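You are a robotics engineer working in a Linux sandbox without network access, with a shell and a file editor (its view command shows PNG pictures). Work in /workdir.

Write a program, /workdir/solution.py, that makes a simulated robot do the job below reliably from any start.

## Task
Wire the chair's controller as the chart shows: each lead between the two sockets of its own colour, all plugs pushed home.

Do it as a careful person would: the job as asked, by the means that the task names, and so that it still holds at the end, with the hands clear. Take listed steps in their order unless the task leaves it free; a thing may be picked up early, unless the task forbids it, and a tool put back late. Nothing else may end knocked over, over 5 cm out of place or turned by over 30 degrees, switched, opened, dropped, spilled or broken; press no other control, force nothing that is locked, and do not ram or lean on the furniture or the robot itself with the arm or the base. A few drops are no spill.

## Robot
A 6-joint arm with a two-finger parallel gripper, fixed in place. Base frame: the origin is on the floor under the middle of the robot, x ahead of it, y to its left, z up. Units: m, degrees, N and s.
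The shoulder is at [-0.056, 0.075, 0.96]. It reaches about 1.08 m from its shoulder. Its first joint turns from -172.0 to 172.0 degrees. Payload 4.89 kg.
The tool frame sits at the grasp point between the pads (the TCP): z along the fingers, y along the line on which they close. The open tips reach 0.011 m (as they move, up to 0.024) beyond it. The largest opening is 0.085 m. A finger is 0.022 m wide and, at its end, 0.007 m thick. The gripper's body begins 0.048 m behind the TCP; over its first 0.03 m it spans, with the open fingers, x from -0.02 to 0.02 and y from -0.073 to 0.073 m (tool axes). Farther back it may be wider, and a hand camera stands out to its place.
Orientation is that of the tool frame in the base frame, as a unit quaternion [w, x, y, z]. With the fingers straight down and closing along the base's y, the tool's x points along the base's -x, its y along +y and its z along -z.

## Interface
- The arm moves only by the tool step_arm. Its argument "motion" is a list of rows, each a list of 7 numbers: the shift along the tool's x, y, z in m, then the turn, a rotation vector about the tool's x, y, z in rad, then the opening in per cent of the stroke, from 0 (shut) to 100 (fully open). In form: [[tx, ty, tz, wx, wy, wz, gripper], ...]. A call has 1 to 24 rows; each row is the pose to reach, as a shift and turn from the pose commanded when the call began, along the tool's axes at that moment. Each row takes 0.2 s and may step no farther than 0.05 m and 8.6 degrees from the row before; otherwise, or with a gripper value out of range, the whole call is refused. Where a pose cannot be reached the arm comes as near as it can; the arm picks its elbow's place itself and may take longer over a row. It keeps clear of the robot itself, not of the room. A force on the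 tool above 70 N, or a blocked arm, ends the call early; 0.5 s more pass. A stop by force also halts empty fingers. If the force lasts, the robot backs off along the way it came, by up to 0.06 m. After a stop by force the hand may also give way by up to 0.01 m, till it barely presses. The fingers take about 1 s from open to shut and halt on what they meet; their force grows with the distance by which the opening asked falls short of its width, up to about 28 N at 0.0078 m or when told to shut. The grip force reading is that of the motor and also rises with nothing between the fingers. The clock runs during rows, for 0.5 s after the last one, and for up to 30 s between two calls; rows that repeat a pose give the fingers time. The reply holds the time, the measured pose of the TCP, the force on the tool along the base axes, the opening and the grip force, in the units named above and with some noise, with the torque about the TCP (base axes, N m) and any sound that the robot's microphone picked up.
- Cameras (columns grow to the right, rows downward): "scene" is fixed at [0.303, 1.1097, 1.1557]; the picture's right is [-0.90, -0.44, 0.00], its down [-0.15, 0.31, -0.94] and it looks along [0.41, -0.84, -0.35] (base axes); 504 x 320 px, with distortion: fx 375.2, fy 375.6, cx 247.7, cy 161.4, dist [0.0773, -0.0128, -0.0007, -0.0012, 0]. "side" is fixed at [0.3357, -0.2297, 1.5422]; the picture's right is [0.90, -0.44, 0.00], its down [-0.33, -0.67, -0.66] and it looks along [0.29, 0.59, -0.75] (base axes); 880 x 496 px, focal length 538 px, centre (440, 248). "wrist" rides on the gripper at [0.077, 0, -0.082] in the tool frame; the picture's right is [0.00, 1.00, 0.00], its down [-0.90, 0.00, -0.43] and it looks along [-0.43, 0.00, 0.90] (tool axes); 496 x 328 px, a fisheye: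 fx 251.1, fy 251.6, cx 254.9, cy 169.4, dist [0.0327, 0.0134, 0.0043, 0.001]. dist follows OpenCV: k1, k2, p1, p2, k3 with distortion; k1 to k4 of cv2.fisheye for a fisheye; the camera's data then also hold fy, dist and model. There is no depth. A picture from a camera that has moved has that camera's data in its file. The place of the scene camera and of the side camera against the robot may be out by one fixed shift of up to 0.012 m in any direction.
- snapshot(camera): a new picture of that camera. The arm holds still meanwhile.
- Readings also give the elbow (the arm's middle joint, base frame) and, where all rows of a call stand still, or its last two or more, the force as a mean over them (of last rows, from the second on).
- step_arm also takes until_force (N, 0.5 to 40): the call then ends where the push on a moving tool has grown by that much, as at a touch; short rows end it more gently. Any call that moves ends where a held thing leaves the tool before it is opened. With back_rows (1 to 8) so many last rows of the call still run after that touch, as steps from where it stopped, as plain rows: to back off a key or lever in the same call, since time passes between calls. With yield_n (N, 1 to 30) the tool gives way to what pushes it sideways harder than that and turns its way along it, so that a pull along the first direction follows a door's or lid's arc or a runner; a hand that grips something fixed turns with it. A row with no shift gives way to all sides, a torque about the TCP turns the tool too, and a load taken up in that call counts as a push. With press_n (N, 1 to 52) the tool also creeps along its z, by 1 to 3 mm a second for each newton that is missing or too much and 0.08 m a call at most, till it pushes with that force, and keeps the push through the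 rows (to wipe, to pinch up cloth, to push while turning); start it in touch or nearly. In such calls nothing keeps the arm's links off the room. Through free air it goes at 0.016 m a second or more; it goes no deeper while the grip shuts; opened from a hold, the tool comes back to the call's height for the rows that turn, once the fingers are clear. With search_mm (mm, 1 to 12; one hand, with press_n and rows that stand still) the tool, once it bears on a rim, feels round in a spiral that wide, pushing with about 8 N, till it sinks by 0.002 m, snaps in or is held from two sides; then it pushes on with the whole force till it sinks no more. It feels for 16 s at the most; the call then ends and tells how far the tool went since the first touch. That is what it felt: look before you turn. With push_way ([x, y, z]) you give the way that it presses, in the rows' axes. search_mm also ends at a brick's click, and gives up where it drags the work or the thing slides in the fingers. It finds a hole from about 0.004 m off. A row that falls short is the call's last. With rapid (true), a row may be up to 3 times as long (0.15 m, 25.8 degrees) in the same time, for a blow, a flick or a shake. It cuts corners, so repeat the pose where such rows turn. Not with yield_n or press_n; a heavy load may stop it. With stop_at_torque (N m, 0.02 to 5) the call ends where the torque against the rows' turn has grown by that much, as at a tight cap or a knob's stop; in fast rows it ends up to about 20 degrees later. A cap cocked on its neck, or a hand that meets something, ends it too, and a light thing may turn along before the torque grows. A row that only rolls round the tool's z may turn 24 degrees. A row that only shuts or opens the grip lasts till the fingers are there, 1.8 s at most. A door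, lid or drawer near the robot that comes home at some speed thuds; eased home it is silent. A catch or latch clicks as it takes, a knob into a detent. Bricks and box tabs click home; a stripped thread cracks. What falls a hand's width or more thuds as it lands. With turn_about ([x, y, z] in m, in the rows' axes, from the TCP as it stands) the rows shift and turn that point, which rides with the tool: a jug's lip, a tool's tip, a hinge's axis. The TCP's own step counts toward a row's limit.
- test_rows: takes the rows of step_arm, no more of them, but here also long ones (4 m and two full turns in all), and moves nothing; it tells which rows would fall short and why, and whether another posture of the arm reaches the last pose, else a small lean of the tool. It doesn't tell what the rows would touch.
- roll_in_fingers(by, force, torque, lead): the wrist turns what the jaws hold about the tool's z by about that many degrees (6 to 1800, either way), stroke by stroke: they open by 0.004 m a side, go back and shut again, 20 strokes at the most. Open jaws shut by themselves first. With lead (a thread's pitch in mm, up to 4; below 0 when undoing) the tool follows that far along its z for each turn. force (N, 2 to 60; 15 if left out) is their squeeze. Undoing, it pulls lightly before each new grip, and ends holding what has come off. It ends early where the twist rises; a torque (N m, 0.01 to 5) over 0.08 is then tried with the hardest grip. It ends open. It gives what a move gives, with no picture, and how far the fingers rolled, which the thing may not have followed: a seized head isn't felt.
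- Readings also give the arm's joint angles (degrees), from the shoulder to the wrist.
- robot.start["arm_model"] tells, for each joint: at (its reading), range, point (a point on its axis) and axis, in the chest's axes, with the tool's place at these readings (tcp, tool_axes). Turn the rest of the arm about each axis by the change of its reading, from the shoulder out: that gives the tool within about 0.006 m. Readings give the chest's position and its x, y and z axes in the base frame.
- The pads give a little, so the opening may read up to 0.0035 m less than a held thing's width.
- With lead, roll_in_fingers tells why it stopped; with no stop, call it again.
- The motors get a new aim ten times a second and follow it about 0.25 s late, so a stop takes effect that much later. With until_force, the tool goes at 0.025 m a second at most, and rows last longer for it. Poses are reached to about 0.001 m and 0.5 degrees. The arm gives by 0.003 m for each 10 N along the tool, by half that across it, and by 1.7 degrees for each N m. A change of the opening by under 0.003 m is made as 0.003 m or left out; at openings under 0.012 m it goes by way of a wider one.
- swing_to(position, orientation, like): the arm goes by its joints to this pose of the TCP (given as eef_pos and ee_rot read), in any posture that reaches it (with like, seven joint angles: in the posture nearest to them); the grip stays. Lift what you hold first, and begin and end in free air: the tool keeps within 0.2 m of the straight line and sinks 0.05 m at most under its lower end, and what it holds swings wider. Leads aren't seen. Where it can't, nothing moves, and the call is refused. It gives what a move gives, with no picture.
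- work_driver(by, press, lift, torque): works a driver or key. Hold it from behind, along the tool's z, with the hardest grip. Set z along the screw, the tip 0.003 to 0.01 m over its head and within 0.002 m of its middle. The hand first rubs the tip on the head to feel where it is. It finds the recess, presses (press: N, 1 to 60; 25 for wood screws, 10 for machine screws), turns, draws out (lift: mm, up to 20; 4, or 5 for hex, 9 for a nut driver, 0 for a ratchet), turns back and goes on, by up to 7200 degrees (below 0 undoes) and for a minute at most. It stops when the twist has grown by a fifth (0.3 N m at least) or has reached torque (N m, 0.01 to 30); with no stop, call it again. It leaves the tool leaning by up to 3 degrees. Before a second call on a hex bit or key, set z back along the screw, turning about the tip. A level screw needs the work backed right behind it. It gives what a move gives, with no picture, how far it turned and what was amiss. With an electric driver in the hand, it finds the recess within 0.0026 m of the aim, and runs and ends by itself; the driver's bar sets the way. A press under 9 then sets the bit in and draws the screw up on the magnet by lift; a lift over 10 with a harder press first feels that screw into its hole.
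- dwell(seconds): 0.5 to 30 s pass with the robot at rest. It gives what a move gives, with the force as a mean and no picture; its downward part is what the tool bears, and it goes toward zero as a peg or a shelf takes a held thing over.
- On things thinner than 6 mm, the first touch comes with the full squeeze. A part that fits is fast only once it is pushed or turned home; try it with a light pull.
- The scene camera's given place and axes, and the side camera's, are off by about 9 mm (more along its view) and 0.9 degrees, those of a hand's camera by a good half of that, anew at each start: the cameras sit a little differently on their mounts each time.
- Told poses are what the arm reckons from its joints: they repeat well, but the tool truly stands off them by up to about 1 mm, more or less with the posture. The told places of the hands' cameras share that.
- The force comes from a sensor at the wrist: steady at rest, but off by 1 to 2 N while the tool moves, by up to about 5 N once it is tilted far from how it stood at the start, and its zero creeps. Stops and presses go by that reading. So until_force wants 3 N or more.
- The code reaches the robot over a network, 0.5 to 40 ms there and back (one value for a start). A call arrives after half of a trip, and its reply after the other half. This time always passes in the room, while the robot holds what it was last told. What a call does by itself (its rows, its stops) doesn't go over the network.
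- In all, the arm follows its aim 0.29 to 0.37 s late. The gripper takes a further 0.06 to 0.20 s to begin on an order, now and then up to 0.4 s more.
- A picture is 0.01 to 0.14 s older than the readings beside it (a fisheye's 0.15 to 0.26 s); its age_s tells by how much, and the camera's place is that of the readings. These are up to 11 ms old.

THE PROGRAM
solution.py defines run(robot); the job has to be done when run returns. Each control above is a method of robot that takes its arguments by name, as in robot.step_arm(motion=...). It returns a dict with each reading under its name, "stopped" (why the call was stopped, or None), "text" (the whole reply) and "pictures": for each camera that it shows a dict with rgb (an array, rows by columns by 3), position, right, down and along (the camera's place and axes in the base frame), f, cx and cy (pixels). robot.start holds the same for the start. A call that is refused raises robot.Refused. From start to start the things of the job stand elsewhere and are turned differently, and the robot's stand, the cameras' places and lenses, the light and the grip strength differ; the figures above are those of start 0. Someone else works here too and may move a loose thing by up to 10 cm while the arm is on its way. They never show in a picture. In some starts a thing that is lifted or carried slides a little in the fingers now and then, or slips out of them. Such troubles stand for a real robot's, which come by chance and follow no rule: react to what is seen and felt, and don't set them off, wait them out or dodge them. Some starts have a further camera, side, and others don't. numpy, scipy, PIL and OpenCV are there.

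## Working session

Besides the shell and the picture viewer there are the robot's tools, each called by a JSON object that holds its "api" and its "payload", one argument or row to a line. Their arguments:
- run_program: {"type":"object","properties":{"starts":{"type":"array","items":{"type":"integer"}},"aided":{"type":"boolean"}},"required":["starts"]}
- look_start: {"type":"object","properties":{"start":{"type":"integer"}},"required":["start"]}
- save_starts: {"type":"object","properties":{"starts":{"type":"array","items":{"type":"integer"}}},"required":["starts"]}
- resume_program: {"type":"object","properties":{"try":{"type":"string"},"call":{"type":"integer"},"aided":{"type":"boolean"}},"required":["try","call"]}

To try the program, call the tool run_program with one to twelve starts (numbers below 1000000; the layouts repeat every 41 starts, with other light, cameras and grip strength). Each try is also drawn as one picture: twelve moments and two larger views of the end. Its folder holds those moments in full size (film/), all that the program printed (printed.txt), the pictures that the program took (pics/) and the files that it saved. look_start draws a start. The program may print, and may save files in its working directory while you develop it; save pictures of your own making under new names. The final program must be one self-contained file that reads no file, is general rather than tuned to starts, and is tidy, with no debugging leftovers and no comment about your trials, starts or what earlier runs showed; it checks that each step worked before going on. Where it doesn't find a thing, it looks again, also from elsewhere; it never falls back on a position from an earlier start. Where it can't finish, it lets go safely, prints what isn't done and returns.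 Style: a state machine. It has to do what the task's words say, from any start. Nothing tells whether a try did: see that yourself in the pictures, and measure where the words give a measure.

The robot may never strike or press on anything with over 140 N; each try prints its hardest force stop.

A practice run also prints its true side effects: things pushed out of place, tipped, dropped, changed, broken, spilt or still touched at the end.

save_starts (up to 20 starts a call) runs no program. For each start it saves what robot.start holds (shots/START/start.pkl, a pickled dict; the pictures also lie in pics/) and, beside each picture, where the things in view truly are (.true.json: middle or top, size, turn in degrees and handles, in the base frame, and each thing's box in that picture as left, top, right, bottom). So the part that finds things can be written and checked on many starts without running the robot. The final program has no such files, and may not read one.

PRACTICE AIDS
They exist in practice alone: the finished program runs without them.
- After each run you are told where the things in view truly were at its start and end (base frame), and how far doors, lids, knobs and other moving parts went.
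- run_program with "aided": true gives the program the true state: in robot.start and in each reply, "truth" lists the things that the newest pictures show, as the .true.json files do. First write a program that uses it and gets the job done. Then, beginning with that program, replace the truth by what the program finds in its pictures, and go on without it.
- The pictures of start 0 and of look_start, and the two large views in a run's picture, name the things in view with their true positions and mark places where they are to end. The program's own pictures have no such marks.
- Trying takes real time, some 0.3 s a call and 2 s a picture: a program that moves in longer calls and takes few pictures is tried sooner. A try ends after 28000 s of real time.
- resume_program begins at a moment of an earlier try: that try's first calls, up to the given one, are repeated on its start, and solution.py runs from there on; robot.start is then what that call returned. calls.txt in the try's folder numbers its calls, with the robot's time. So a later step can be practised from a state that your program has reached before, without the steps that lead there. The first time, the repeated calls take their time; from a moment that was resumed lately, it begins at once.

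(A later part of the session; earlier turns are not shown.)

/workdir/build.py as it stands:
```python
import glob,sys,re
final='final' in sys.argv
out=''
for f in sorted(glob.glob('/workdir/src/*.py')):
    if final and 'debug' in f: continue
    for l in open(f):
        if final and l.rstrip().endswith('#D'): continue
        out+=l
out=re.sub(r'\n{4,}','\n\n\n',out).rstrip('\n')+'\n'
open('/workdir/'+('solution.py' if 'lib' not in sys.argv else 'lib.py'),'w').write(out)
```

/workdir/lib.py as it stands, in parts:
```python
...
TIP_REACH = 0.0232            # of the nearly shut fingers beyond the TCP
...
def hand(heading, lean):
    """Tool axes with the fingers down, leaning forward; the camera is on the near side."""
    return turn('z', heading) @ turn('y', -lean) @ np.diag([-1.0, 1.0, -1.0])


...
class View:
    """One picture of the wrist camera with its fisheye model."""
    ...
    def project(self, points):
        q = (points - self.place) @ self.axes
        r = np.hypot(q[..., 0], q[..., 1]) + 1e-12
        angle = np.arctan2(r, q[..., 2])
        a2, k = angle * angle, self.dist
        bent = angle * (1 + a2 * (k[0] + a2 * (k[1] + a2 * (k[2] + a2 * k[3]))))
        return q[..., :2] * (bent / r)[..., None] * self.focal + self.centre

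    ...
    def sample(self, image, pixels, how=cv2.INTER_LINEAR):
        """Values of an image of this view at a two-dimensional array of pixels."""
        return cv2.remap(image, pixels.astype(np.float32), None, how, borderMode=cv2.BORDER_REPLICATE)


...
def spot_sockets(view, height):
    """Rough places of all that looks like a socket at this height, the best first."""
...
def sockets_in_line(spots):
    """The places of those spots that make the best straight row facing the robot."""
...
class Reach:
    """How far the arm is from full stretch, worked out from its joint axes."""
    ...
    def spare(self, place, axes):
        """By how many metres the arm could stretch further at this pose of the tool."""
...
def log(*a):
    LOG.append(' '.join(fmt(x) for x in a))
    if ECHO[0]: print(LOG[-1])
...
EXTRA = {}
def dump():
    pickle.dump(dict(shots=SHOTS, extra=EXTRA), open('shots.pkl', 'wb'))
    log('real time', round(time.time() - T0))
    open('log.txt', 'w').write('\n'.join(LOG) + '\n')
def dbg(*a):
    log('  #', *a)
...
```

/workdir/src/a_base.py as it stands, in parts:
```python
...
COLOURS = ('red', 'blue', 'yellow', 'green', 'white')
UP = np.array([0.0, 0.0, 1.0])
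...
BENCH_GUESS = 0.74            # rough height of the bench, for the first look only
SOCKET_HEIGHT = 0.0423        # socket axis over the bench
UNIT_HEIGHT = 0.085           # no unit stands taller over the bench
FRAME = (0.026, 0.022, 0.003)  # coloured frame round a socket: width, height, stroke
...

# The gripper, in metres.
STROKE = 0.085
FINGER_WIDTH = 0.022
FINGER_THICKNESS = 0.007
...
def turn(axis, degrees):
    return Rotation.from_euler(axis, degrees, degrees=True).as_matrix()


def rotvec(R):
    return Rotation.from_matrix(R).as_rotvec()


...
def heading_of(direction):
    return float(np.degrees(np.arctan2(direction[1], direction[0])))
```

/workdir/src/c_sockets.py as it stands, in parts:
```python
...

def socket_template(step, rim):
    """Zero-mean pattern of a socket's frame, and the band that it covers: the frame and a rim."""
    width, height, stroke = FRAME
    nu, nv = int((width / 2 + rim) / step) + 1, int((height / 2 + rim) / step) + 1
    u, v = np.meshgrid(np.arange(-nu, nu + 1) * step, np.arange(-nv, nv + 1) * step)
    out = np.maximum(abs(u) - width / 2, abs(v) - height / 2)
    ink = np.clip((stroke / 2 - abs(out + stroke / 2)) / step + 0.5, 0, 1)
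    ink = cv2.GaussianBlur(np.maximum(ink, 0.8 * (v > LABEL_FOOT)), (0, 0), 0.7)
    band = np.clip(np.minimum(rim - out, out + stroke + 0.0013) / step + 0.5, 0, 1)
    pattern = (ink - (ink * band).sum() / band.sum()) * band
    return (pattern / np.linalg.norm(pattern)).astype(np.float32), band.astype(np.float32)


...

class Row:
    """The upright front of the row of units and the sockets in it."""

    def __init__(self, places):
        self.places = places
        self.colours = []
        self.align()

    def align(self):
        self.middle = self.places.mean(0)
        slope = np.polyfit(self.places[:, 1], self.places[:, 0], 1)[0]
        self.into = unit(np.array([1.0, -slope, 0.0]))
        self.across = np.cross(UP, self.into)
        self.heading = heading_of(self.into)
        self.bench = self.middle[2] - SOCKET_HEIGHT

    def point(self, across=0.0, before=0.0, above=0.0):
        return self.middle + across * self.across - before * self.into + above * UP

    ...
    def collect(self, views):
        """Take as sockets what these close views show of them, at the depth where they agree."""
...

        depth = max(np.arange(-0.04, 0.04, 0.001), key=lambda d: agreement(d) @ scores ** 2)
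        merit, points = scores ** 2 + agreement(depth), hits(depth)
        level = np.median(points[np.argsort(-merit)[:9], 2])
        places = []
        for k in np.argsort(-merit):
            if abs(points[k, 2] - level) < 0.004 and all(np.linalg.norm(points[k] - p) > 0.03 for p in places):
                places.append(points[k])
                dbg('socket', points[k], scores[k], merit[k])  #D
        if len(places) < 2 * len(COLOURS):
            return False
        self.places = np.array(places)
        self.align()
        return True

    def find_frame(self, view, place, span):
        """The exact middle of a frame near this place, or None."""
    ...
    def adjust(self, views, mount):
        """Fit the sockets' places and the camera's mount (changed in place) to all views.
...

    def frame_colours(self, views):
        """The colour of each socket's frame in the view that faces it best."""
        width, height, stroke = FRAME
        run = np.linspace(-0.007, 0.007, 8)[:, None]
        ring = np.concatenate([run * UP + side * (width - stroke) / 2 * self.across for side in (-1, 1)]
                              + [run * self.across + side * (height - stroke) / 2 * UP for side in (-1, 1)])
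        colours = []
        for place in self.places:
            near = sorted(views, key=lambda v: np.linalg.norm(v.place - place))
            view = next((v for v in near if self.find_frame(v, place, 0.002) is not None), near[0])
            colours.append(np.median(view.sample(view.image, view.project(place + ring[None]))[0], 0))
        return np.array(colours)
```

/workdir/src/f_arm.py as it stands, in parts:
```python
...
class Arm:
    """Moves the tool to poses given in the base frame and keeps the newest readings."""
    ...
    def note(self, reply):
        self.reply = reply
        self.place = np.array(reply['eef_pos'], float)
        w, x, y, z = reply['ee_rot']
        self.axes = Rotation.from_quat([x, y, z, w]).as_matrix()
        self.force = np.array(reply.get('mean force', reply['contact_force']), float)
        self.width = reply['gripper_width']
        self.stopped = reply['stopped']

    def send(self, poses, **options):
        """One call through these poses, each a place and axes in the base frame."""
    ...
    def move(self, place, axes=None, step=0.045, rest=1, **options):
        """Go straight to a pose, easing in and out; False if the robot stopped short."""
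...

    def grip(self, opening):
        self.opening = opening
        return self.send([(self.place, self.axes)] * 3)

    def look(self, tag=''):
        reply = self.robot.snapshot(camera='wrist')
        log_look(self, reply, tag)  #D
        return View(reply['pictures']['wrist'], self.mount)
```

View /workdir/tmp/a.png

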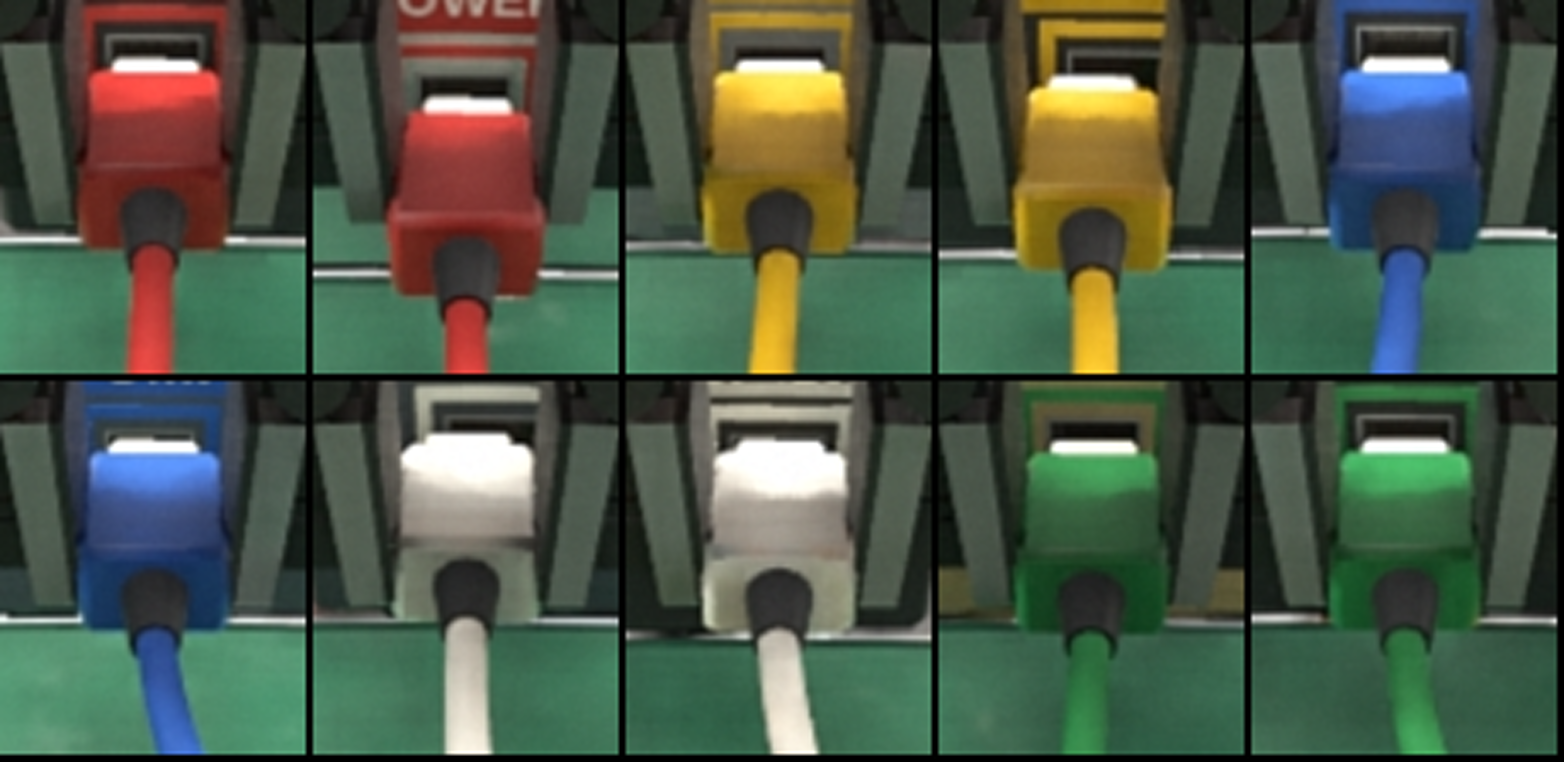

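```bash
cd /workdir && cat > t4.py <<'EOF'
from lib import *
import pickle,glob,json
D=pickle.load(open('tmp/rows.pkl','rb'))
rows={0:(0.81,0.0)}
for st,(P,m,pl) in D.items(): rows[st%41]=(pl[0,0],pl[0,1])
for st in range(1,13):
    if st in rows: continue
    S=pickle.load(open(f'runs/006_start{st}/explore3.pkl','rb'))
    v=View(S[1]['pictures']['wrist'],np.zeros(6))
    P=sockets_in_line(spot_sockets(v,0.7823)); x=P[:,0].mean(); y=np.median(P[:,1])-0.329
    rows[st]=(0.71+0.05*round((x-0.71)/0.05),0.05*round(y/0.05))
for st in sorted(rows):
    start=pickle.load(open(f'shots/{st}/start.pkl','rb'))
    R=Reach(start); fx,y0=rows[st]
    def need(tip,h):
        for lean in range(0,70):
            A=hand(h,lean)
            if R.spare(tip-TIP_REACH*A[:,2],A)>0.005: return lean
        return 99
    L=[need(np.array([fx-0.015,y0+o,0.7823-0.0058+0.011*0.5]),0) for o in (0,.266,.434,.545,.685)]
    T={}
    for f in glob.glob(f'shots/{st}/pics/*.true.json'):
        j=json.load(open(f)); j=j if isinstance(j,list) else j.get('things',j)
        for t in j:
            if 'plug' in t['name']: T[tuple(t['centre'])]=t
    pl=sorted([(round((fx-c[0])*1e3),round((t['yaw']+90+180)%360-180),need(np.array(c),t['yaw']+90)) for c,t in T.items()])
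    print(st,round(fx,3),round(y0,3),np.round(R.base,3),'lean',L,'near',pl[:3],'far',pl[-1][0],'maxh',max(abs(p[1]) for p in pl),'maxlean',max(p[2] for p in pl))
EOF
python3 t4.py
```

```text
0 0.81 0.0 [ 0.06 -0.    0.96] lean [0, 0, 0, 0, 30] near [(39, -2, 0), (42, -2, 0), (67, -7, 0)] far 177 maxh 20 maxlean 0
1 0.811 -0.0 [ 0.06 -0.    0.96] lean [0, 0, 0, 0, 30] near [(63, -18, 0), (94, -16, 0), (105, 14, 0)] far 147 maxh 21 maxlean 8
2 0.76 0.0 [ 0.06 -0.    0.96] lean [0, 0, 0, 0, 17] near [(35, 0, 0), (35, 0, 0), (56, -20, 0)] far 156 maxh 20 maxlean 0
3 0.86 -0.15 [0.06 0.   0.96] lean [0, 0, 0, 0, 9] near [(47, 8, 0), (62, 8, 0), (70, 0, 0)] far 202 maxh 31 maxlean 0
4 0.71 -0.099 [0.06 0.   0.96] lean [0, 0, 0, 0, 0] near [(42, -3, 0), (47, -3, 0), (51, 5, 0)] far 215 maxh 22 maxlean 0
5 0.81 -0.05 [0.06 0.   0.96] lean [0, 0, 0, 0, 16] near [(33, 2, 0), (36, 2, 0), (56, 19, 0)] far 182 maxh 25 maxlean 0
6 0.86 -0.099 [ 0.06 -0.    0.96] lean [0, 0, 0, 0, 18] near [(47, -1, 0), (50, -1, 0), (58, -4, 9)] far 184 maxh 27 maxlean 9
7 0.86 -0.1 [0.06 0.   0.96] lean [0, 0, 0, 0, 18] near [(49, -1, 0), (51, -1, 0), (82, -23, 0)] far 235 maxh 33 maxlean 0
8 0.76 -0.1 [ 0.06 -0.    0.96] lean [0, 0, 0, 0, 0] near [(33, 22, 0), (41, -7, 0), (53, -7, 0)] far 178 maxh 22 maxlean 0
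9 0.81 -0.05 [ 0.06 -0.    0.96] lean [0, 0, 0, 0, 16] near [(64, -14, 0), (80, -14, 0), (89, -14, 0)] far 204 maxh 38 maxlean 0
10 0.86 -0.049 [0.06 0.   0.96] lean [0, 0, 0, 3, 30] near [(46, 28, 0), (61, -18, 0), (94, -18, 0)] far 212 maxh 33 maxlean 22
11 0.76 -0.1 [0.06 0.   0.96] lean [0, 0, 0, 0, 0] near [(65, 1, 0), (67, -32, 0), (67, 3, 0)] far 155 maxh 32 maxlean 0
12 0.709 -0.049 [0.06 0.   0.96] lean [0, 0, 0, 0, 0] near [(76, 8, 0), (91, 8, 0), (94, 9, 0)] far 148 maxh 29 maxlean 0
13 0.861 -0.099 [0.06 0.   0.96] lean [0, 0, 0, 0, 18] near [(42, 15, 0), (69, 17, 0), (70, 15, 0)] far 141 maxh 34 maxlean 99
15 0.81 -0.149 [0.06 0.   0.96] lean [0, 0, 0, 0, 0] near [(48, -25, 0), (74, 17, 0), (87, -22, 0)] far 175 maxh 25 maxlean 0
18 0.81 -0.099 [0.06 0.   0.96] lean [0, 0, 0, 0, 7] near [(41, -17, 5), (72, -17, 0), (87, -8, 0)] far 192 maxh 58 maxlean 5
19 0.861 -0.048 [0.06 0.   0.96] lean [0, 0, 0, 4, 31] near [(47, -1, 0), (49, -1, 0), (56, 5, 0)] far 225 maxh 19 maxlean 0
```

```bash
cd /workdir && python3 - <<'EOF'
s=open('src/a_base.py').read()
s=s.replace('''
# The gripper, in metres.''','''
# A plug, in its own axes: x toward the nose, y to its left, z up, from the middle of its length.
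BODY = np.array([[-0.020, -0.010, -0.007], [0.010, 0.010, 0.007]])
NOSE = np.array([[0.008, -0.007, -0.0045], [0.020, 0.007, 0.0045]])
PLUG_WIDTH = 0.020
LYING = 0.007                 # height of its axis when it lies on the bench
SEATED = 0.010                # its middle stands this far before the front when it is home
CORD_LENGTH = 0.38

# The gripper, in metres.''')
open('src/a_base.py','w').write(s)

s=open('src/c_sockets.py').read()
a=s.index('    def frame_colours')
s=s[:a]+'''    def name_colours(self, views):
        """Give each colour the two sockets whose frames match it best; False if one is doubtful."""
        width, height, stroke = FRAME
        run = np.linspace(-0.007, 0.007, 8)[:, None]
        ring = np.concatenate([run * UP + side * (width - stroke) / 2 * self.across for side in (-1, 1)]
                              + [run * self.across + side * (height - stroke) / 2 * UP for side in (-1, 1)])
        inks = []
        for place in self.places:
            near = sorted(views, key=lambda v: np.linalg.norm(v.place - place))
            view = next((v for v in near if self.find_frame(v, place, 0.002) is not None), near[0])
            inks.append(np.median(view.sample(view.image, view.project(place + ring[None]))[0], 0))
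        shares = np.array(inks) / np.sum(inks, axis=1, keepdims=True)
        wanted = [colour for colour in COLOURS for _ in range(2)]
        misfit = np.linalg.norm(shares[:, None] - [FRAME_INKS[colour] for colour in wanted], axis=-1)
        chosen, named = linear_sum_assignment(misfit)
        self.sockets = [Socket(wanted[n], self.places[k]) for k, n in zip(chosen, named)]
        self.sockets.sort(key=lambda socket: self.along(socket.place))
        dbg('inks', misfit[chosen, named], [s.colour for s in self.sockets])  #D
        return misfit[chosen, named].max() < 0.17


'''
s=s.replace('''class Row:''','''class Socket:
    def __init__(self, colour, place):
        self.colour, self.place = colour, place
        self.filled = False


class Row:''')
s=s.replace("        self.colours = []\n","        self.sockets = []\n")
s=s.replace("        self.bench = self.middle","        self.axes = turn('z', self.heading)\n        self.bench = self.middle")
s=s.replace("sockets\n\ndef socket_template","""sockets

# Shares of red, green and blue in the frames' inks.
FRAME_INKS = {'red': (0.53, 0.26, 0.21), 'blue': (0.16, 0.31, 0.53), 'yellow': (0.45, 0.41, 0.14),
              'green': (0.21, 0.53, 0.26), 'white': (0.32, 0.35, 0.33)}


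def socket_template""")
s=s.replace("                dbg('socket', points[k], scores[k], merit[k])  #D\n","")
open('src/c_sockets.py','w').write(s)
EOF
cat > src/d_plugs.py <<'EOF'
# ---------------------------------------------------------------- plugs

class Plug:
    def __init__(self, colour, place, axes, score=1.0):
        self.colour, self.place, self.axes, self.score = colour, place, axes, score

    @property
    def heading(self):
        return heading_of(self.axes[:, 0])


def true_plugs(truth):
    return [Plug(t['name'].split()[0], np.array(t['centre']), turn('z', t['yaw'] + 90) @ turn('y', t['tilt'] - 90)) for t in truth if 'plug' in t['name']]


def find_plugs(views, row):
    found = []
    for view in views:
        for p in true_plugs(view.truth):
            if all(np.linalg.norm(p.place - o.place) > 0.01 for o in found) and not any(np.linalg.norm(s.place - SEATED * row.into - p.place) < 0.008 for s in row.sockets):
                found.append(p)
    return found


def refit(plug, view, row):
    near = [p for p in true_plugs(view.truth) if p.colour == plug.colour and np.linalg.norm(p.place - plug.place) < 0.02]
    return near[0] if near else None


def fit_held(plug, view):
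    return refit(plug, view, None)


def seat_gap(socket, view, row):
    p = refit(Plug(socket.colour, socket.place - SEATED * row.into, row.axes), view, row)
    return None if p is None else row.before(p.place) - SEATED


EOF
cat > src/e_grasp.py <<'EOF'
# ---------------------------------------------------------------- choosing a grasp

PICK_OPENING = 0.028
CAMERA = np.array([0.077, 0.0, -0.082])


def hand_points(opening):
    """Points that outline the fingers, the knuckles and the camera, in the tool's axes."""
    points = []
    for z, inner, outer, deep in ((TIP_REACH, 0.0, FINGER_THICKNESS, 0.011), (0.012, 0.0, 0.008, 0.011),
                                  (0.0, 0.0, 0.009, 0.011), (-0.012, 0.0, 0.014, 0.013),
                                  (-0.024, 0.0, 0.032, 0.018), (-0.036, 0.01, 0.043, 0.02),
                                  (-0.05, 0.01, 0.052, 0.02), (-0.07, 0.01, 0.056, 0.02)):
        points += [(x, side * (opening / 2 + y), z) for x in (-deep, 0, deep) for side in (-1, 1)
                   for y in (inner, outer)]
    return np.concatenate([points, CAMERA + 0.02 * np.concatenate([np.eye(3), -np.eye(3)])])


def box_distance(points, box):
    """Distance of points from a box, less than zero inside it."""
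    out = np.maximum(box[0] - points, points - box[1])
    return np.linalg.norm(np.maximum(out, 0), axis=-1) + np.minimum(out.max(-1), 0)


class Grasp:
    """A way to take a plug: the tool's pose, and where the plug will then sit in the tool's axes."""

    def __init__(self, plug, row, lean, yaw=0.0, roll=0.0, rise=0.0, along=-0.005):
        self.lean, self.yaw, self.roll, self.rise = lean, yaw, roll, rise
        pitch = -np.degrees(np.arcsin(plug.axes[2, 0]))
        self.axes = turn('z', plug.heading + yaw) @ turn('x', roll) @ turn('y', pitch) @ hand(0, lean)
        drop = FINGER_WIDTH / 2 * abs(self.axes[2, 0]) + (PICK_OPENING / 2 + FINGER_THICKNESS) * abs(self.axes[2, 1])
        tip = plug.place + along * plug.axes[:, 0]
        tip[2] = max(tip[2] - LYING, row.bench) + 0.0012 + rise + drop
        self.place = tip - TIP_REACH * self.axes[:, 2]
        self.plug_axes = hand(0, lean).T
        self.plug_place = ((plug.place - self.place) @ self.axes) * [1, 0, 1]

    def tool_pose(self, place, axes):
        """The tool's pose that puts the held plug at this pose."""
        tool_axes = axes @ self.plug_axes.T
        return place - tool_axes @ self.plug_place, tool_axes


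def clearance(grasp, row, others):
    """Least gap between the hand, on its way down to this grasp, and the units and other plugs."""
    points = grasp.place + hand_points(PICK_OPENING) @ grasp.axes.T
    gaps = [np.maximum(row.before(points), points[:, 2] - row.bench - UNIT_HEIGHT).min() - 0.003,
            points[-6:, 2].min() - row.bench - 0.005]
    swept = points + np.arange(0, 0.06, 0.006)[:, None, None] * UP
    whole = BODY + [[-0.012, 0, 0], [0.01, 0, 0]]
    for other in others:
        if np.linalg.norm(other.place - grasp.place) < 0.17:
            gaps.append(box_distance((swept - other.place) @ other.axes, whole).min())
    return min(gaps)


def choose_grasp(plug, socket, row, others, reach, rise=0.0):
    """The plainest grasp that is clear, within reach and fit for the socket; with its cost."""
    best, least = None, np.inf
    for lean, yaw, roll in itertools.product((20, 14, 26, 32, 38), (0, -12, 12, -24, 24), (0, -10, 10, -18, 18)):
        cost = abs(lean - 20) / 30 + abs(yaw) / 20 + abs(roll) / 10
        if cost >= least:
            continue
        grasp = Grasp(plug, row, lean, yaw, roll, rise)
        if (reach.spare(grasp.place, grasp.axes) < 0.004
                or reach.spare(*grasp.tool_pose(socket.place - (SEATED - 0.004) * row.into, row.axes)) < 0.006):
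            continue
        cost += max(0.003 - clearance(grasp, row, others), 0) / 0.001
        if cost < least:
            best, least = grasp, cost
    return best, least


def cover_cost(sockets, plugs, row):
    """How badly a lead that hangs between these two sockets would lie in the way of these plugs."""
    a, b = (row.along(socket.place) for socket in sockets)
    half = abs(b - a) / 2
    deep = np.sqrt(max(2 * (CORD_LENGTH / np.pi) ** 2 - half ** 2, 0))
    t = np.linspace(0, np.pi, 40)
    along = np.r_[a, b, (a + b) / 2 + half * np.cos(t) * (1 + 0.25 * np.sin(t))]
    before = np.r_[0.02, 0.02, 0.04 + 0.9 * deep * np.sin(t)]
    cost = 0.0
    for plug in plugs:
        gap = np.hypot(along - row.along(plug.place), before - row.before(plug.place))
        cost += (np.exp(-(gap / 0.035) ** 2) * np.where(before < 0.09, 2, 1)).max()
    return cost


def next_colours(plugs, row):
    """The unfinished colours, in the order that leaves the fewest plugs under finished leads."""
    sockets = {c: [s for s in row.sockets if s.colour == c] for c in COLOURS}
    left = [c for c in COLOURS if not all(s.filled for s in sockets[c])]
    costs = {(a, b): cover_cost(sockets[a], [p for p in plugs if p.colour == b], row) for a in left for b in left}
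    order = min(itertools.permutations(left), key=lambda o: sum(costs[pair] for pair in itertools.combinations(o, 2)))
    return sorted(order, key=lambda c: not any(s.filled for s in sockets[c]))


EOF
python3 - <<'EOF'
s=open('/workdir/src/f_arm.py').read()
s=s.replace("""        return View(reply['pictures']['wrist'], self.mount)
""","""        view = View(reply['pictures']['wrist'], self.mount)
        view.truth = reply.get('truth')  #D
        return view
""")
s=s.replace("""        self.stopped = reply['stopped']
""","""        self.stopped = reply['stopped']
        self.snapped = any(line.startswith('heard') and 'snap' in line for line in reply['text'].splitlines())
""")
s=s.replace("""    def grip(self, opening):""","""    @property
    def tip(self):
        return self.place + TIP_REACH * self.axes[:, 2]

    def travel(self, place, axes, height):
        \"\"\"Go to a pose with the fingertips no lower than this height on the way across.\"\"\"
        if self.tip[2] < height - 0.005 and not self.shift((height - self.tip[2]) * UP, rest=0):
            return False
        rise = height - (place + TIP_REACH * axes[:, 2])[2]
        return (rise < 0.005 or self.move(place + rise * UP, axes, rest=0)) and self.move(place, axes)

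    def grip(self, opening):""")
open('/workdir/src/f_arm.py','w').write(s)
EOF
cat > src/z_job.py <<'EOF'
# ---------------------------------------------------------------- the job

class Job:
    """The state machine: each state is a method that returns the next state."""

    MOST_STATES = 400

    def __init__(self, robot):
        self.arm = Arm(robot)
        self.row = None
        self.plugs = []
        self.plug = self.socket = self.grasp = None
        self.lookouts = [((0.57, 0.28, 0.97), 35), ((0.50, 0.15, 0.97), 40), ((0.55, 0.45, 0.97), 35),
                         ((0.62, 0.25, 1.00), 25), ((0.42, 0.25, 0.95), 45)]
        self.failures = 0

    def run(self):
        state = self.survey
        for _ in range(self.MOST_STATES):
            log('STATE', state.__name__, self.arm.reply['time_s'])  #D
            state = state()
            if state is None:
                return
        self.give_up()

    @property
    def high(self):
        return self.row.bench + UNIT_HEIGHT + 0.02

    def survey(self):
        if not self.lookouts:
            return self.give_up
        place, lean = self.lookouts.pop(0)
        self.arm.move(np.array(place), hand(0, lean))
        places = sockets_in_line(spot_sockets(self.arm.look('survey'), BENCH_GUESS + SOCKET_HEIGHT))
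        if len(places) < 5:
            return self.survey
        self.row = Row(places)
        return self.measure

    def measure(self):
        arm, row = self.arm, self.row
        middle = np.median(row.along(row.places))
        views = []
        for across in (0.30, 0.15, 0, -0.15, -0.30):
            arm.move(row.point(middle + across, 0.055, 0.075), hand(row.heading, 40))
            views.append(arm.look('row'))
        if not row.collect(views):
            return self.survey
        middle = np.median(row.along(row.places))
        for across, before, above, yaw, lean in ((-0.07, 0.05, 0.075, 40, 30), (0.07, 0.05, 0.075, -40, 30),
                                                 (0, 0.06, 0.095, 0, 62), (0, 0.05, 0.075, 0, 5)):
            arm.move(row.point(middle + across, before, above), hand(row.heading + yaw, lean))
            views.append(arm.look('calib'))
        misfit = row.adjust(views, arm.mount)
        dbg('misfit', misfit, arm.mount * 1e3, row.middle)  #D
        if misfit > 0.5 or not row.name_colours(views):
            return self.survey
        EXTRA['row'] = dict(places=row.places, sockets=[(s.colour, s.place) for s in row.sockets])  #D
        return self.scan

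    def scan(self):
        arm, row = self.arm, self.row
        if all(s.filled for s in row.sockets):
            return self.finish
        if self.failures > 12:
            return self.give_up
        arm.opening = STROKE
        views = []
        stops = np.mean([row.along(s.place) for s in (row.sockets[0], row.sockets[-1])]) + np.array([-0.26, 0, 0.26])
        for across in stops if row.along(arm.place) < stops[1] else stops[::-1]:
            arm.travel(row.point(across, 0.125, 0.17), hand(row.heading, 0), self.high)
            views.append(arm.look('top'))
        self.plugs = find_plugs(views, row)
        return self.choose

    def obstacles(self, plug):
        row = self.row
        return ([p for p in self.plugs if np.linalg.norm(p.place - plug.place) > 0.01]
                + [Plug(s.colour, s.place - SEATED * row.into, row.axes) for s in row.sockets if s.filled])

    def choose(self):
        row = self.row
        options = []
        for rank, colour in enumerate(next_colours(self.plugs, row)):
            plugs = sorted((p for p in self.plugs if p.colour == colour), key=lambda p: row.along(p.place))
            sockets = [s for s in row.sockets if s.colour == colour and not s.filled]
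            for plug, socket in zip(plugs, sockets):
                grasp, cost = choose_grasp(plug, socket, row, self.obstacles(plug), self.arm.reach)
                if grasp:
                    options.append((cost + 1.5 * rank + 3 * np.linalg.norm(plug.place - socket.place) + socket.__dict__.get('bad', 0), plug, socket, grasp))
        if not options:
            self.failures += 3
            return self.scan
        cost, self.plug, self.socket, self.grasp = min(options, key=lambda o: o[0])
        dbg('chosen', self.plug.colour, self.plug.place, self.plug.heading, 'to', self.socket.place, 'cost', cost, self.grasp.lean, self.grasp.yaw, self.grasp.roll)  #D
        return self.approach

    def fail(self, why):
        dbg('FAIL', why, self.plug.colour)  #D
        self.failures += 1
        self.socket.bad = self.socket.__dict__.get('bad', 0) + 1
        return self.scan

    def approach(self):
        arm, row = self.arm, self.row
        arm.opening = 0.05
        arm.travel(self.grasp.place + 0.062 * UP - 0.012 * self.plug.axes[:, 0], self.grasp.axes, self.high)
        plug = refit(self.plug, arm.look('hover'), row)
        if plug is None:
            return self.fail('moved')
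        self.grasp, _ = choose_grasp(plug, self.socket, row, self.obstacles(self.plug), arm.reach)
        self.plug = plug
        return self.take if self.grasp else self.fail('no grasp')

    def take(self):
        arm, grasp = self.arm, self.grasp
        arm.opening = PICK_OPENING
        arm.move(grasp.place + 0.055 * UP, grasp.axes, rest=3)
        arm.move(grasp.place, grasp.axes, until_force=5)
        short = (arm.place - grasp.place)[2]
        dbg('short', short)  #D
        arm.look('down')
        if short < 0.008:
            arm.grip(0.0)
            grasp.plug_place = ((self.plug.place - arm.place) @ arm.axes) * [1, 0, 1]
            if abs(arm.width - PLUG_WIDTH) < 0.002:
                return self.carry
            arm.look('badgrip')
            arm.grip(PICK_OPENING + 0.004)
        arm.shift(0.06 * UP)
        return self.fail('take')

    def held(self):
        arm, grasp = self.arm, self.grasp
        return Plug(self.plug.colour, arm.place + arm.axes @ grasp.plug_place, arm.axes @ grasp.plug_axes)

    def carry(self):
        arm, row, grasp = self.arm, self.row, self.grasp
        front = self.socket.place - (SEATED + 0.018) * row.into
        arm.shift((front[2] + 0.025 - self.held().place[2]) * UP - 0.01 * row.into, rest=0)
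        if arm.width > PLUG_WIDTH - 0.004:
            arm.move(*grasp.tool_pose(front + 0.025 * UP - 0.01 * row.into, row.axes), step=0.025, rest=0)
        if arm.width > PLUG_WIDTH - 0.004 and not arm.stopped:
            arm.move(*grasp.tool_pose(front, row.axes), until_force=8)
        if arm.width < PLUG_WIDTH - 0.004:
            arm.look('lost')
            arm.grip(PICK_OPENING)
            return self.fail('lost')
        return self.align

    def align(self):
        arm, row, grasp = self.arm, self.row, self.grasp
        front = self.socket.place - (SEATED + 0.016) * row.into
        seen = fit_held(self.held(), arm.look('held'))
        if seen is None:
            return self.put_down
        shift = (seen.place - self.held().place) @ self.held().axes
        dbg('in hand', shift * 1e3, np.degrees(rotvec(self.held().axes.T @ seen.axes)))  #D
        if np.linalg.norm(shift) > 0.002:
            grasp.plug_place = ((seen.place - arm.place) @ arm.axes) * [1, 0, 1]
        arm.move(*grasp.tool_pose(front, row.axes))
        return self.insert

    def gap(self):
        return self.row.before(self.held().place) - SEATED

    def insert(self):
        arm, row, grasp = self.arm, self.row, self.grasp
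        home = self.socket.place - SEATED * row.into
        arm.move(*grasp.tool_pose(home - 0.003 * row.into, row.axes), until_force=5)
        dbg('probe gap', self.gap())  #D
        snapped = arm.snapped
        if self.gap() > 0.007:
            arm.look('rim')
            arm.send([(arm.place, arm.axes)] * 4, press_n=25, search_mm=4, push_way=list(map(float, row.into @ arm.axes)))
            snapped = arm.snapped
            dbg('search gap', self.gap())  #D
        if not snapped and self.gap() < 0.007 and arm.width > PLUG_WIDTH - 0.004:
            arm.shift((self.gap() + 0.008) * row.into, until_force=30)
            snapped = arm.snapped
            dbg('push gap', self.gap())  #D
        push = -arm.force @ row.into
        if push > 4:
            arm.shift(-(push - 2) * 0.00016 * row.into)
        if arm.width < PLUG_WIDTH - 0.004:
            arm.look('lost')
            arm.grip(PICK_OPENING)
            arm.shift(0.05 * UP - 0.02 * row.into)
            return self.fail('lost in insert')
        if snapped:
            return self.release
        arm.look('nosnap')
        arm.shift(-0.02 * row.into)
        return self.put_down

    def put_down(self):
        arm, row = self.arm, self.row
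        arm.shift(-0.06 * row.into + 0.02 * UP)
        arm.shift(-(self.held().place[2] - row.bench - LYING) * UP, until_force=4)
        arm.grip(PICK_OPENING + 0.004)
        arm.shift(0.06 * UP)
        return self.fail('put down')

    def release(self):
        arm, row = self.arm, self.row
        arm.grip(PICK_OPENING + 0.002)
        arm.shift(0.03 * UP - 0.005 * row.into, rest=0)
        arm.opening = 0.05
        arm.shift(0.03 * UP - 0.015 * row.into, rest=2)
        gap = seat_gap(self.socket, arm.look('seat'), row)
        dbg('seat', self.socket.colour, gap)  #D
        if gap is None or gap > 0.0025:
            return self.fail('not seated')
        self.socket.filled = True
        return self.scan

    def finish(self):
        arm, row = self.arm, self.row
        for socket in row.sockets[1::2]:
            arm.travel(row.point(row.along(socket.place) - 0.04, 0.05, 0.075), hand(row.heading, 25), self.high)
            arm.look('final')
        arm.shift(0.08 * UP - 0.1 * row.into)
        print('All leads are wired.', self.failures, round(arm.reply['time_s']))

    def give_up(self):
        print('Not done:', [s.colour for s in self.row.sockets if not s.filled] if self.row else 'no sockets found')


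def run(robot):
    try:  #D
        Job(robot).run()  #D
    except Exception:  #D
        import traceback; log(traceback.format_exc()); print('CRASH')  #D
    dump()  #D
    return  #D
    Job(robot).run()
EOF
python3 build.py && python3 -c "import solution"
```

```text
(no output)
```

{"api": "run_program", "payload": {
  "starts": [1],
  "aided": true
}}

```text
start 1: the program ran to its end; ended at 645 s after 470 calls; force stops 0; side effects: none; picture: runs/008_start1/film.png
truly, at the start (base frame, m): red lead middle [0.615, 0.57, 0.743]; red plug middle [0.717, 0.486, 0.747], turned -106.0 degrees; red plug middle [0.748, 0.585, 0.747], turned -108.0 degrees; blue lead middle [0.562, 0.644, 0.745]; blue plug middle [0.69, 0.632, 0.747], turned -69.0 degrees; blue plug middle [0.664, 0.735, 0.747], turned -70.0 degrees; yellow lead middle [0.575, 0.357, 0.743]; yellow plug middle [0.68, 0.437, 0.747], turned -76.0 degrees; yellow plug middle [0.706, 0.336, 0.747], turned -76.0 degrees; green lead middle [0.559, 0.193, 0.743]; green plug middle [0.672, 0.263, 0.747], turned -82.0 degrees; green plug middle [0.687, 0.16, 0.747], turned -82.0 degrees; white lead middle [0.547, 0.007, 0.743]; white plug middle [0.672, 0.05, 0.747], turned -94.0 degrees; white plug middle [0.665, -0.054, 0.747], turned -94.0 degrees
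truly, at the end (base frame, m): red lead middle [0.68, 0.488, 0.762]; red plug middle [0.8, 0.434, 0.783], turned -90.0 degrees; red plug middle [0.8, 0.545, 0.782], turned -90.0 degrees; blue lead middle [0.704, 0.538, 0.772]; blue plug middle [0.8, 0.392, 0.782], turned -91.0 degrees; blue plug middle [0.8, 0.685, 0.783], turned -90.0 degrees; yellow lead middle [0.648, 0.327, 0.751]; yellow plug middle [0.799, 0.309, 0.78], turned -93.0 degrees; yellow plug middle [0.71, 0.331, 0.747], turned -55.0 degrees; green lead middle [0.696, 0.223, 0.763]; green plug middle [0.8, 0.35, 0.783], turned -89.0 degrees; green plug middle [0.799, 0.093, 0.783], turned -92.0 degrees; white lead middle [0.697, 0.133, 0.765]; white plug middle [0.799, 0.266, 0.783], turned -89.0 degrees; white plug middle [0.8, 0.0, 0.782], turned -90.0 degrees; wiring chart middle [1.064, 0.398, 0.873], turned -92.0 degrees
Not done: ['yellow']
```

```bash
cd /workdir && grep -v '^    mv\|^    look\|^STATE' runs/008_start1/log.txt | cut -c1-150 | head -120
```

```text
  # misfit 0.1773 [ 2.7246 -0.4569  1.1144 -0.5596 -0.2657 -8.0387] [0.8099 0.3267 0.7821]
  # inks [0.0183 0.0116 0.0312 0.0572 0.0544 0.0123 0.1222 0.0136 0.0964 0.0081] ['white', 'green', 'yellow', 'white', 'yellow', 'green', 'blue', 'red
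  # chosen yellow [0.68  0.437 0.747] 14. to [0.8096 0.3089 0.7822] cost 0.5568 20 0 0
  # short 0.0003
  # in hand [-0.3811  0.6825  0.2845] [ 0.0199  0.0359 -0.1128]
  # probe gap 0.0068
  # push gap -0.
  # seat yellow -0.0001
  # chosen yellow [0.706 0.334 0.747] 31. to [0.8098 0.1861 0.782 ] cost 0.5522 20 0 0
  # short 0.0145
  # FAIL take yellow
  # chosen yellow [0.706 0.333 0.747] 32. to [0.8098 0.1861 0.782 ] cost 1.5498 20 0 0
  # short 0.014
  # FAIL take yellow
  # chosen red [0.748 0.585 0.747] -18. to [0.8101 0.5461 0.7823] cost 1.7441 20 0 0
  # short -0.0006
  # in hand [ 0.0497  0.2677 -0.1953] [ 0.2455  0.0359 -0.073 ]
  # probe gap 0.0084
  # search gap 0.0033
  # push gap 0.0021
  # FAIL put down red
  # chosen red [0.717 0.485 0.747] -10. to [0.8101 0.4348 0.782 ] cost 1.8343 20 0 0
  # short -0.0007
  # in hand [ 0.0085  0.1056 -0.2575] [ 0.1526  0.1487 -0.2057]
  # probe gap 0.0095
  # search gap 0.0005
  # seat red 0.
  # chosen yellow [0.707 0.333 0.747] 32. to [0.8098 0.1861 0.782 ] cost 2.5481 20 0 0
  # short 0.0139
  # FAIL take yellow
  # chosen red [0.724 0.546 0.747] -2. to [0.8101 0.5461 0.7823] cost 2.7792 20 0 0
  # short -0.0002
  # in hand [-0.2879 -0.0122 -0.5518] [0.2246 2.923  0.0457]
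  # probe gap 0.0093
  # search gap 0.0002
  # seat red 0.0001
  # chosen green [0.687 0.16  0.747] 8. to [0.8099 0.0929 0.782 ] cost 1.9331 20 0 0
  # short -0.0001
  # in hand [0.1776 0.1765 0.4575] [-0.1328 -0.3028  0.093 ]
  # probe gap 0.0091
  # search gap 0.0004
  # seat green -0.0003
  # chosen green [0.675 0.265 0.747] 33. to [0.8099 0.3508 0.7821] cost 1.9911 20 0 0
  # short -0.0004
  # in hand [-0.0604  0.1391  0.1357] [-0.0929 -0.077  -0.1327]
  # probe gap 0.0079
  # search gap -0.0001
  # seat green -0.
  # chosen blue [0.688 0.632 0.747] 16. to [0.81   0.3928 0.782 ] cost 2.3124 20 0 0
  # short -0.0003
  # in hand [-0.3828  0.6045 -0.2402] [0.1991 5.1687 0.1616]
  # probe gap 0.0083
  # search gap 0.0001
  # seat blue 0.
  # chosen blue [0.665 0.717 0.747] 80. to [0.8105 0.6863 0.7826] cost 2.3587 32 0 0
  # short 0.0001
  # in hand [-0.2194 -0.3036 -0.1509] [-0.1733  0.0482  0.1887]
  # probe gap 0.0088
  # search gap 0.0041
  # push gap 0.0042
  # FAIL put down blue
  # chosen blue [0.729 0.678 0.747] 54. to [0.8105 0.6863 0.7826] cost 3.1679 32 0 0
  # short 0.0004
  # in hand [-0.5064  0.4739  0.2908] [-0.1418  0.4104  0.0786]
  # probe gap 0.0086
  # search gap 0.0005
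  # seat blue 0.0003
  # chosen white [ 0.665 -0.054  0.747] -4. to [0.8098 0.0009 0.782 ] cost 1.9762 20 0 0
  # short -0.0001
  # FAIL lost white
  # chosen white [0.672 0.05  0.747] -4. to [0.8096 0.2671 0.7821] cost 2.2782 20 0 0
  # short -0.0003
  # in hand [ 0.2123  0.7047 -0.2447] [ 0.1526  0.1487 -0.2057]
  # probe gap 0.0095
  # search gap 0.0007
  # seat white -0.0001
  # chosen white [ 0.666 -0.048  0.747] -74. to [0.8098 0.0009 0.782 ] cost 2.9675 20 0 0
  # short 0.0001
  # in hand [0.3517 0.3    0.0103] [0.     0.0359 0.    ]
  # probe gap 0.0068
  # push gap 0.0003
  # seat white -0.0004
  # chosen yellow [0.707 0.333 0.747] 33. to [0.8098 0.1861 0.782 ] cost 3.5481 20 0 0
  # short 0.0139
  # FAIL take yellow
  # chosen yellow [0.708 0.333 0.747] 33. to [0.8098 0.1861 0.782 ] cost 4.5464 20 0 0
  # short 0.0139
  # FAIL take yellow
  # chosen yellow [0.708 0.332 0.747] 34. to [0.8098 0.1861 0.782 ] cost 5.544 20 0 0
  # short 0.0136
  # FAIL take yellow
  # chosen yellow [0.709 0.332 0.747] 34. to [0.8098 0.1861 0.782 ] cost 6.5423 20 0 0
  # short 0.014
  # FAIL take yellow
  # chosen yellow [0.709 0.332 0.747] 34. to [0.8098 0.1861 0.782 ] cost 7.5423 20 0 0
  # short 0.0137
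  # FAIL take yellow
  # chosen yellow [0.71  0.331 0.747] 35. to [0.8098 0.1861 0.782 ] cost 8.5382 20 0 0
  # short 0.0136
  # FAIL take yellow
  # chosen yellow [0.71  0.331 0.747] 35. to [0.8098 0.1861 0.782 ] cost 9.5382 20 0 0
  # short 0.0131
  # FAIL take yellow
real time 331
```

View /workdir/runs/008_start1/film.png

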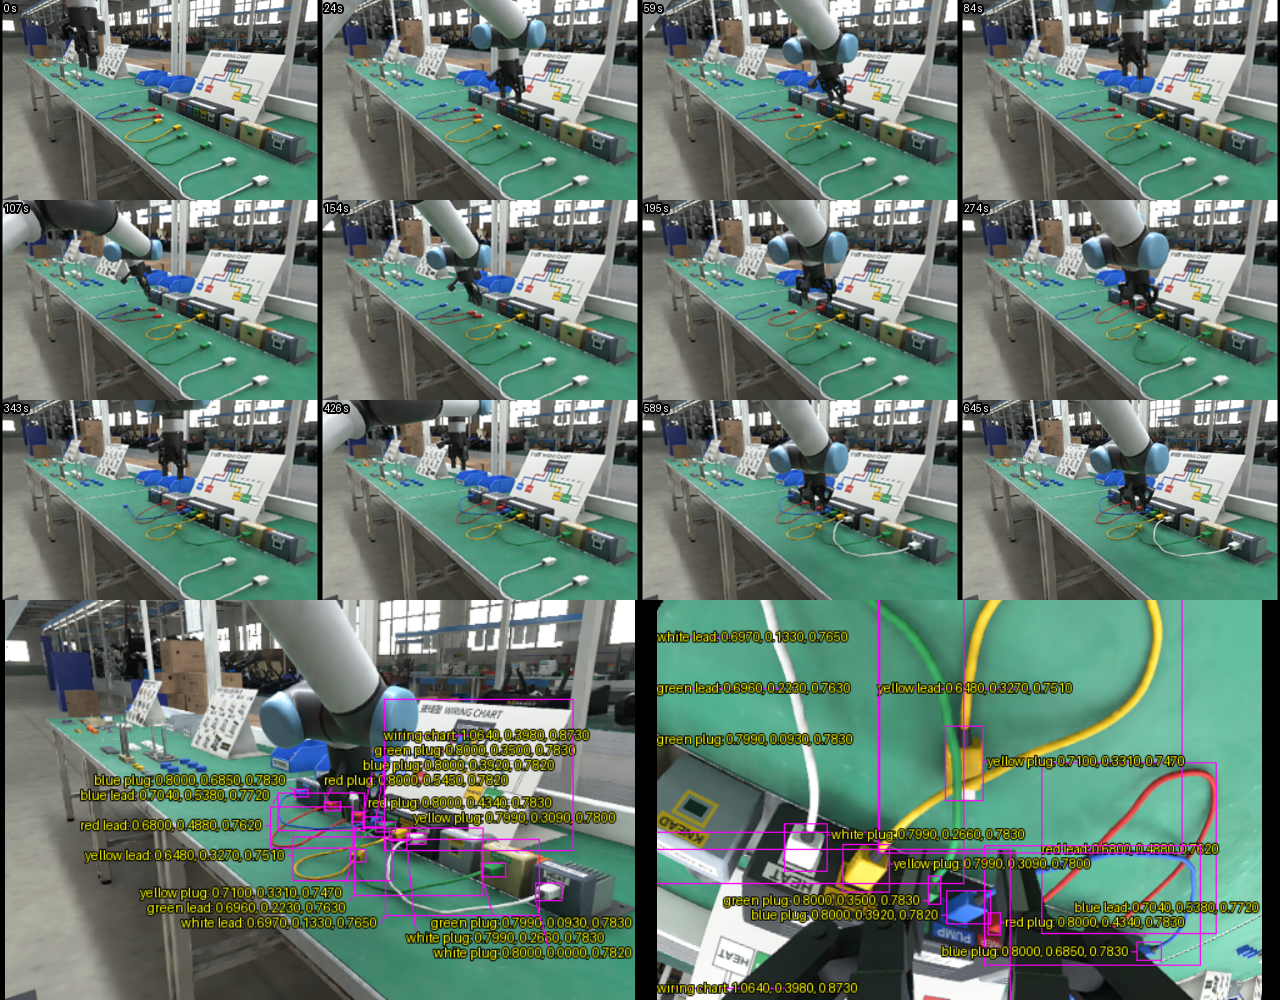

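```bash
cd /workdir && grep -n -B14 -A3 'look .* nosnap' runs/008_start1/log.txt | cut -c1-330 | grep -v STATE; grep -B9 -A2 'look .* lost' runs/008_start1/log.txt | cut -c1-300
```

```text
129-    mv 90 t 116.6 [0.759, 0.5466, 0.8268] err [-0.1  0.4 -0. ] [ 0.4 -0.  -0.1] F [ 0.6 -0.2  0. ] w 0.02  
130-    mv 91 t 118.5 [0.7689, 0.5458, 0.8017] err [-0.2 -0.3 -0.1] [-0.2 -0.   0.1] F [ 0.1 -0.6  0.3] w 0.02 {'until_force': 8} 
132-    look 32 held call 92
133-  # in hand [ 0.0497  0.2677 -0.1953] [ 0.2455  0.0359 -0.073 ]
134-    mv 93 t 119.9 [0.7713, 0.5462, 0.8016] err [ 0.2  0.1 -0.2] [-0.1 -0.   0.1] F [ 0.4 -0.7 -0.7] w 0.02  
136-    mv 94 t 121.2 [0.7789, 0.5458, 0.8018] err [-5.2 -0.3 -0. ] [ 0.   0.4 -0.2] F [ 1.  -0.7 -0.1] w 0.02 {'until_force': 5} ["stopped in row 3: the force on the tool changed by as much as was asked; the commanded pose now lies on the row's line, as far along as the tool got"]
137-  # probe gap 0.0084
138-    look 33 rim call 95
139-    mv 96 t 128.7 [0.7852, 0.5441, 0.8036] err [ 6.3 -1.7  1.8] [-0.1  3.5  2.2] F [-7.7 -1.7  0.4] w 0.02 {'press_n': 25, 'search_mm': 4, 'push_way': [-0.9421449511040271, 0.0029853458257526593, 0.3351924504183981]} ['the tool went since the first touch: [0.0063, -0.0018, 0.0016]', 'stopped in row 4: it sank and bears again
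140-  # search gap 0.0033
141-    mv 97 t 130. [0.7867, 0.5442, 0.804] err [-9.8  0.1  0.4] [-0.2  1.  -0.3] F [-0.1 -0.7  1. ] w 0.02 {'until_force': 30} ["stopped in row 3: the force on the tool changed by as much as was asked; the commanded pose now lies on the row's line, as far along as the tool got"]
142-  # push gap 0.0021
143:    look 34 nosnap call 98
144-    mv 99 t 131.3 [0.7666, 0.5447, 0.803] err [-0.1  0.5 -1. ] [-0.1  0.1  0.1] F [1.2 0.  0. ] w 0.02  
146-    mv 100 t 132.8 [0.7068, 0.5442, 0.8234] err [ 0.2 -0.6  0.4] [0. 0. 0.] F [ 1.5  0.4 -0.3] w 0.02  
--
395-    mv 264 t 365.5 [0.7648, 0.6863, 0.8029] err [-0.3  0.   0.6] [ 0.2 -0.  -0.1] F [0.6 0.2 0.2] w 0.02 {'until_force': 8} 
397-    look 85 held call 265
398-  # in hand [-0.2194 -0.3036 -0.1509] [-0.1733  0.0482  0.1887]
399-    mv 266 t 366.8 [0.7672, 0.6868, 0.8024] err [0.1 0.5 0.1] [ 0.2 -0.  -0.1] F [ 0.8  0.1 -0.7] w 0.02  
401-    mv 267 t 368.1 [0.7742, 0.686, 0.802] err [-5.9 -0.3 -0.3] [-0.4  0.4 -0.2] F [ 0.7 -1.4  0.3] w 0.02 {'until_force': 5} ["stopped in row 3: the force on the tool changed by as much as was asked; the commanded pose now lies on the row's line, as far along as the tool got"]
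402-  # probe gap 0.0088
403-    look 86 rim call 268
404-    mv 269 t 371.8 [0.78, 0.6857, 0.8038] err [ 5.8 -0.3  1.8] [-0.9  3.1 -0.6] F [-8.9 -3.2  0.8] w 0.02 {'press_n': 25, 'search_mm': 4, 'push_way': [-0.8519471984504593, 0.0031442127066722623, 0.5236182626464324]} ['out of reach, approached as far as the arm can: row 4 (row 4: joint 3 at its end (1 is at the shoulder); sho
405-  # search gap 0.0041
406-    mv 270 t 372.7 [0.78, 0.6857, 0.8039] err [-12.1   0.    0.1] [ 0.   0.3 -0. ] F [-8.4 -2.9  0.8] w 0.02 {'until_force': 30} ['out of reach, approached as far as the arm can: row 1 (row 1: joint 3 at its end (1 is at the shoulder); short by 0.004 m and 0.0 degrees)']
407-  # push gap 0.0042
408-    mv 271 t 374. [0.78, 0.6857, 0.8039] err [ 1. -0.  0.] [0. 0. 0.] F [-6.1 -2.1  1.3] w 0.02  
409:    look 87 nosnap call 272
410-    mv 273 t 375.4 [0.7612, 0.6848, 0.8025] err [ 1.2 -0.9 -1.4] [-0.1 -0.2  0.1] F [ 0.9 -0.7 -0.3] w 0.02  
412-    mv 274 t 376.9 [0.701, 0.685, 0.8229] err [-0.2  0.1  0.4] [-0.  -0.1  0. ] F [ 1.7 -0.5  0. ] w 0.02  
    look 99 hover call 313
STATE take 433.9
    mv 314 t 435.6 [0.6524, -0.0533, 0.8223] err [ 0.3 -0.2  0.5] [ 0.2 -0.2 -0. ] F [ 1.1 -0.7 -0. ] w 0.0285  
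    mv 315 t 438.8 [0.6517, -0.0531, 0.7667] err [-0.4 -0.  -0.1] [ 0.2 -0.2 -0. ] F [ 1.2 -0.3 -0.5] w 0.0285 {'until_force': 5} 
  # short -0.0001
    look 100 down call 316
    mv 317 t 440.5 [0.6517, -0.053, 0.7668] err [0.  0.1 0.1] [-0.5  0.2  0. ] F [ 1.1 -0.6  0.5] w 0.02  
STATE carry 440.5
    mv 318 t 441.7 [0.6413, -0.0529, 0.8264] err [-0.4  0.1 -0.4] [0.1 0.1 0. ] F [ 0.7 -0.3 -0.6] w 0.  ['stopped in row 3: the held thing left the tool; the commanded pose is now the measured one']
    look 101 lost call 319
    mv 320 t 443.7 [0.6413, -0.0529, 0.8266] err [0.  0.  0.2] [0. 0. 0.] F [ 0.6 -0.2 -0.3] w 0.028  
  # FAIL lost white
```

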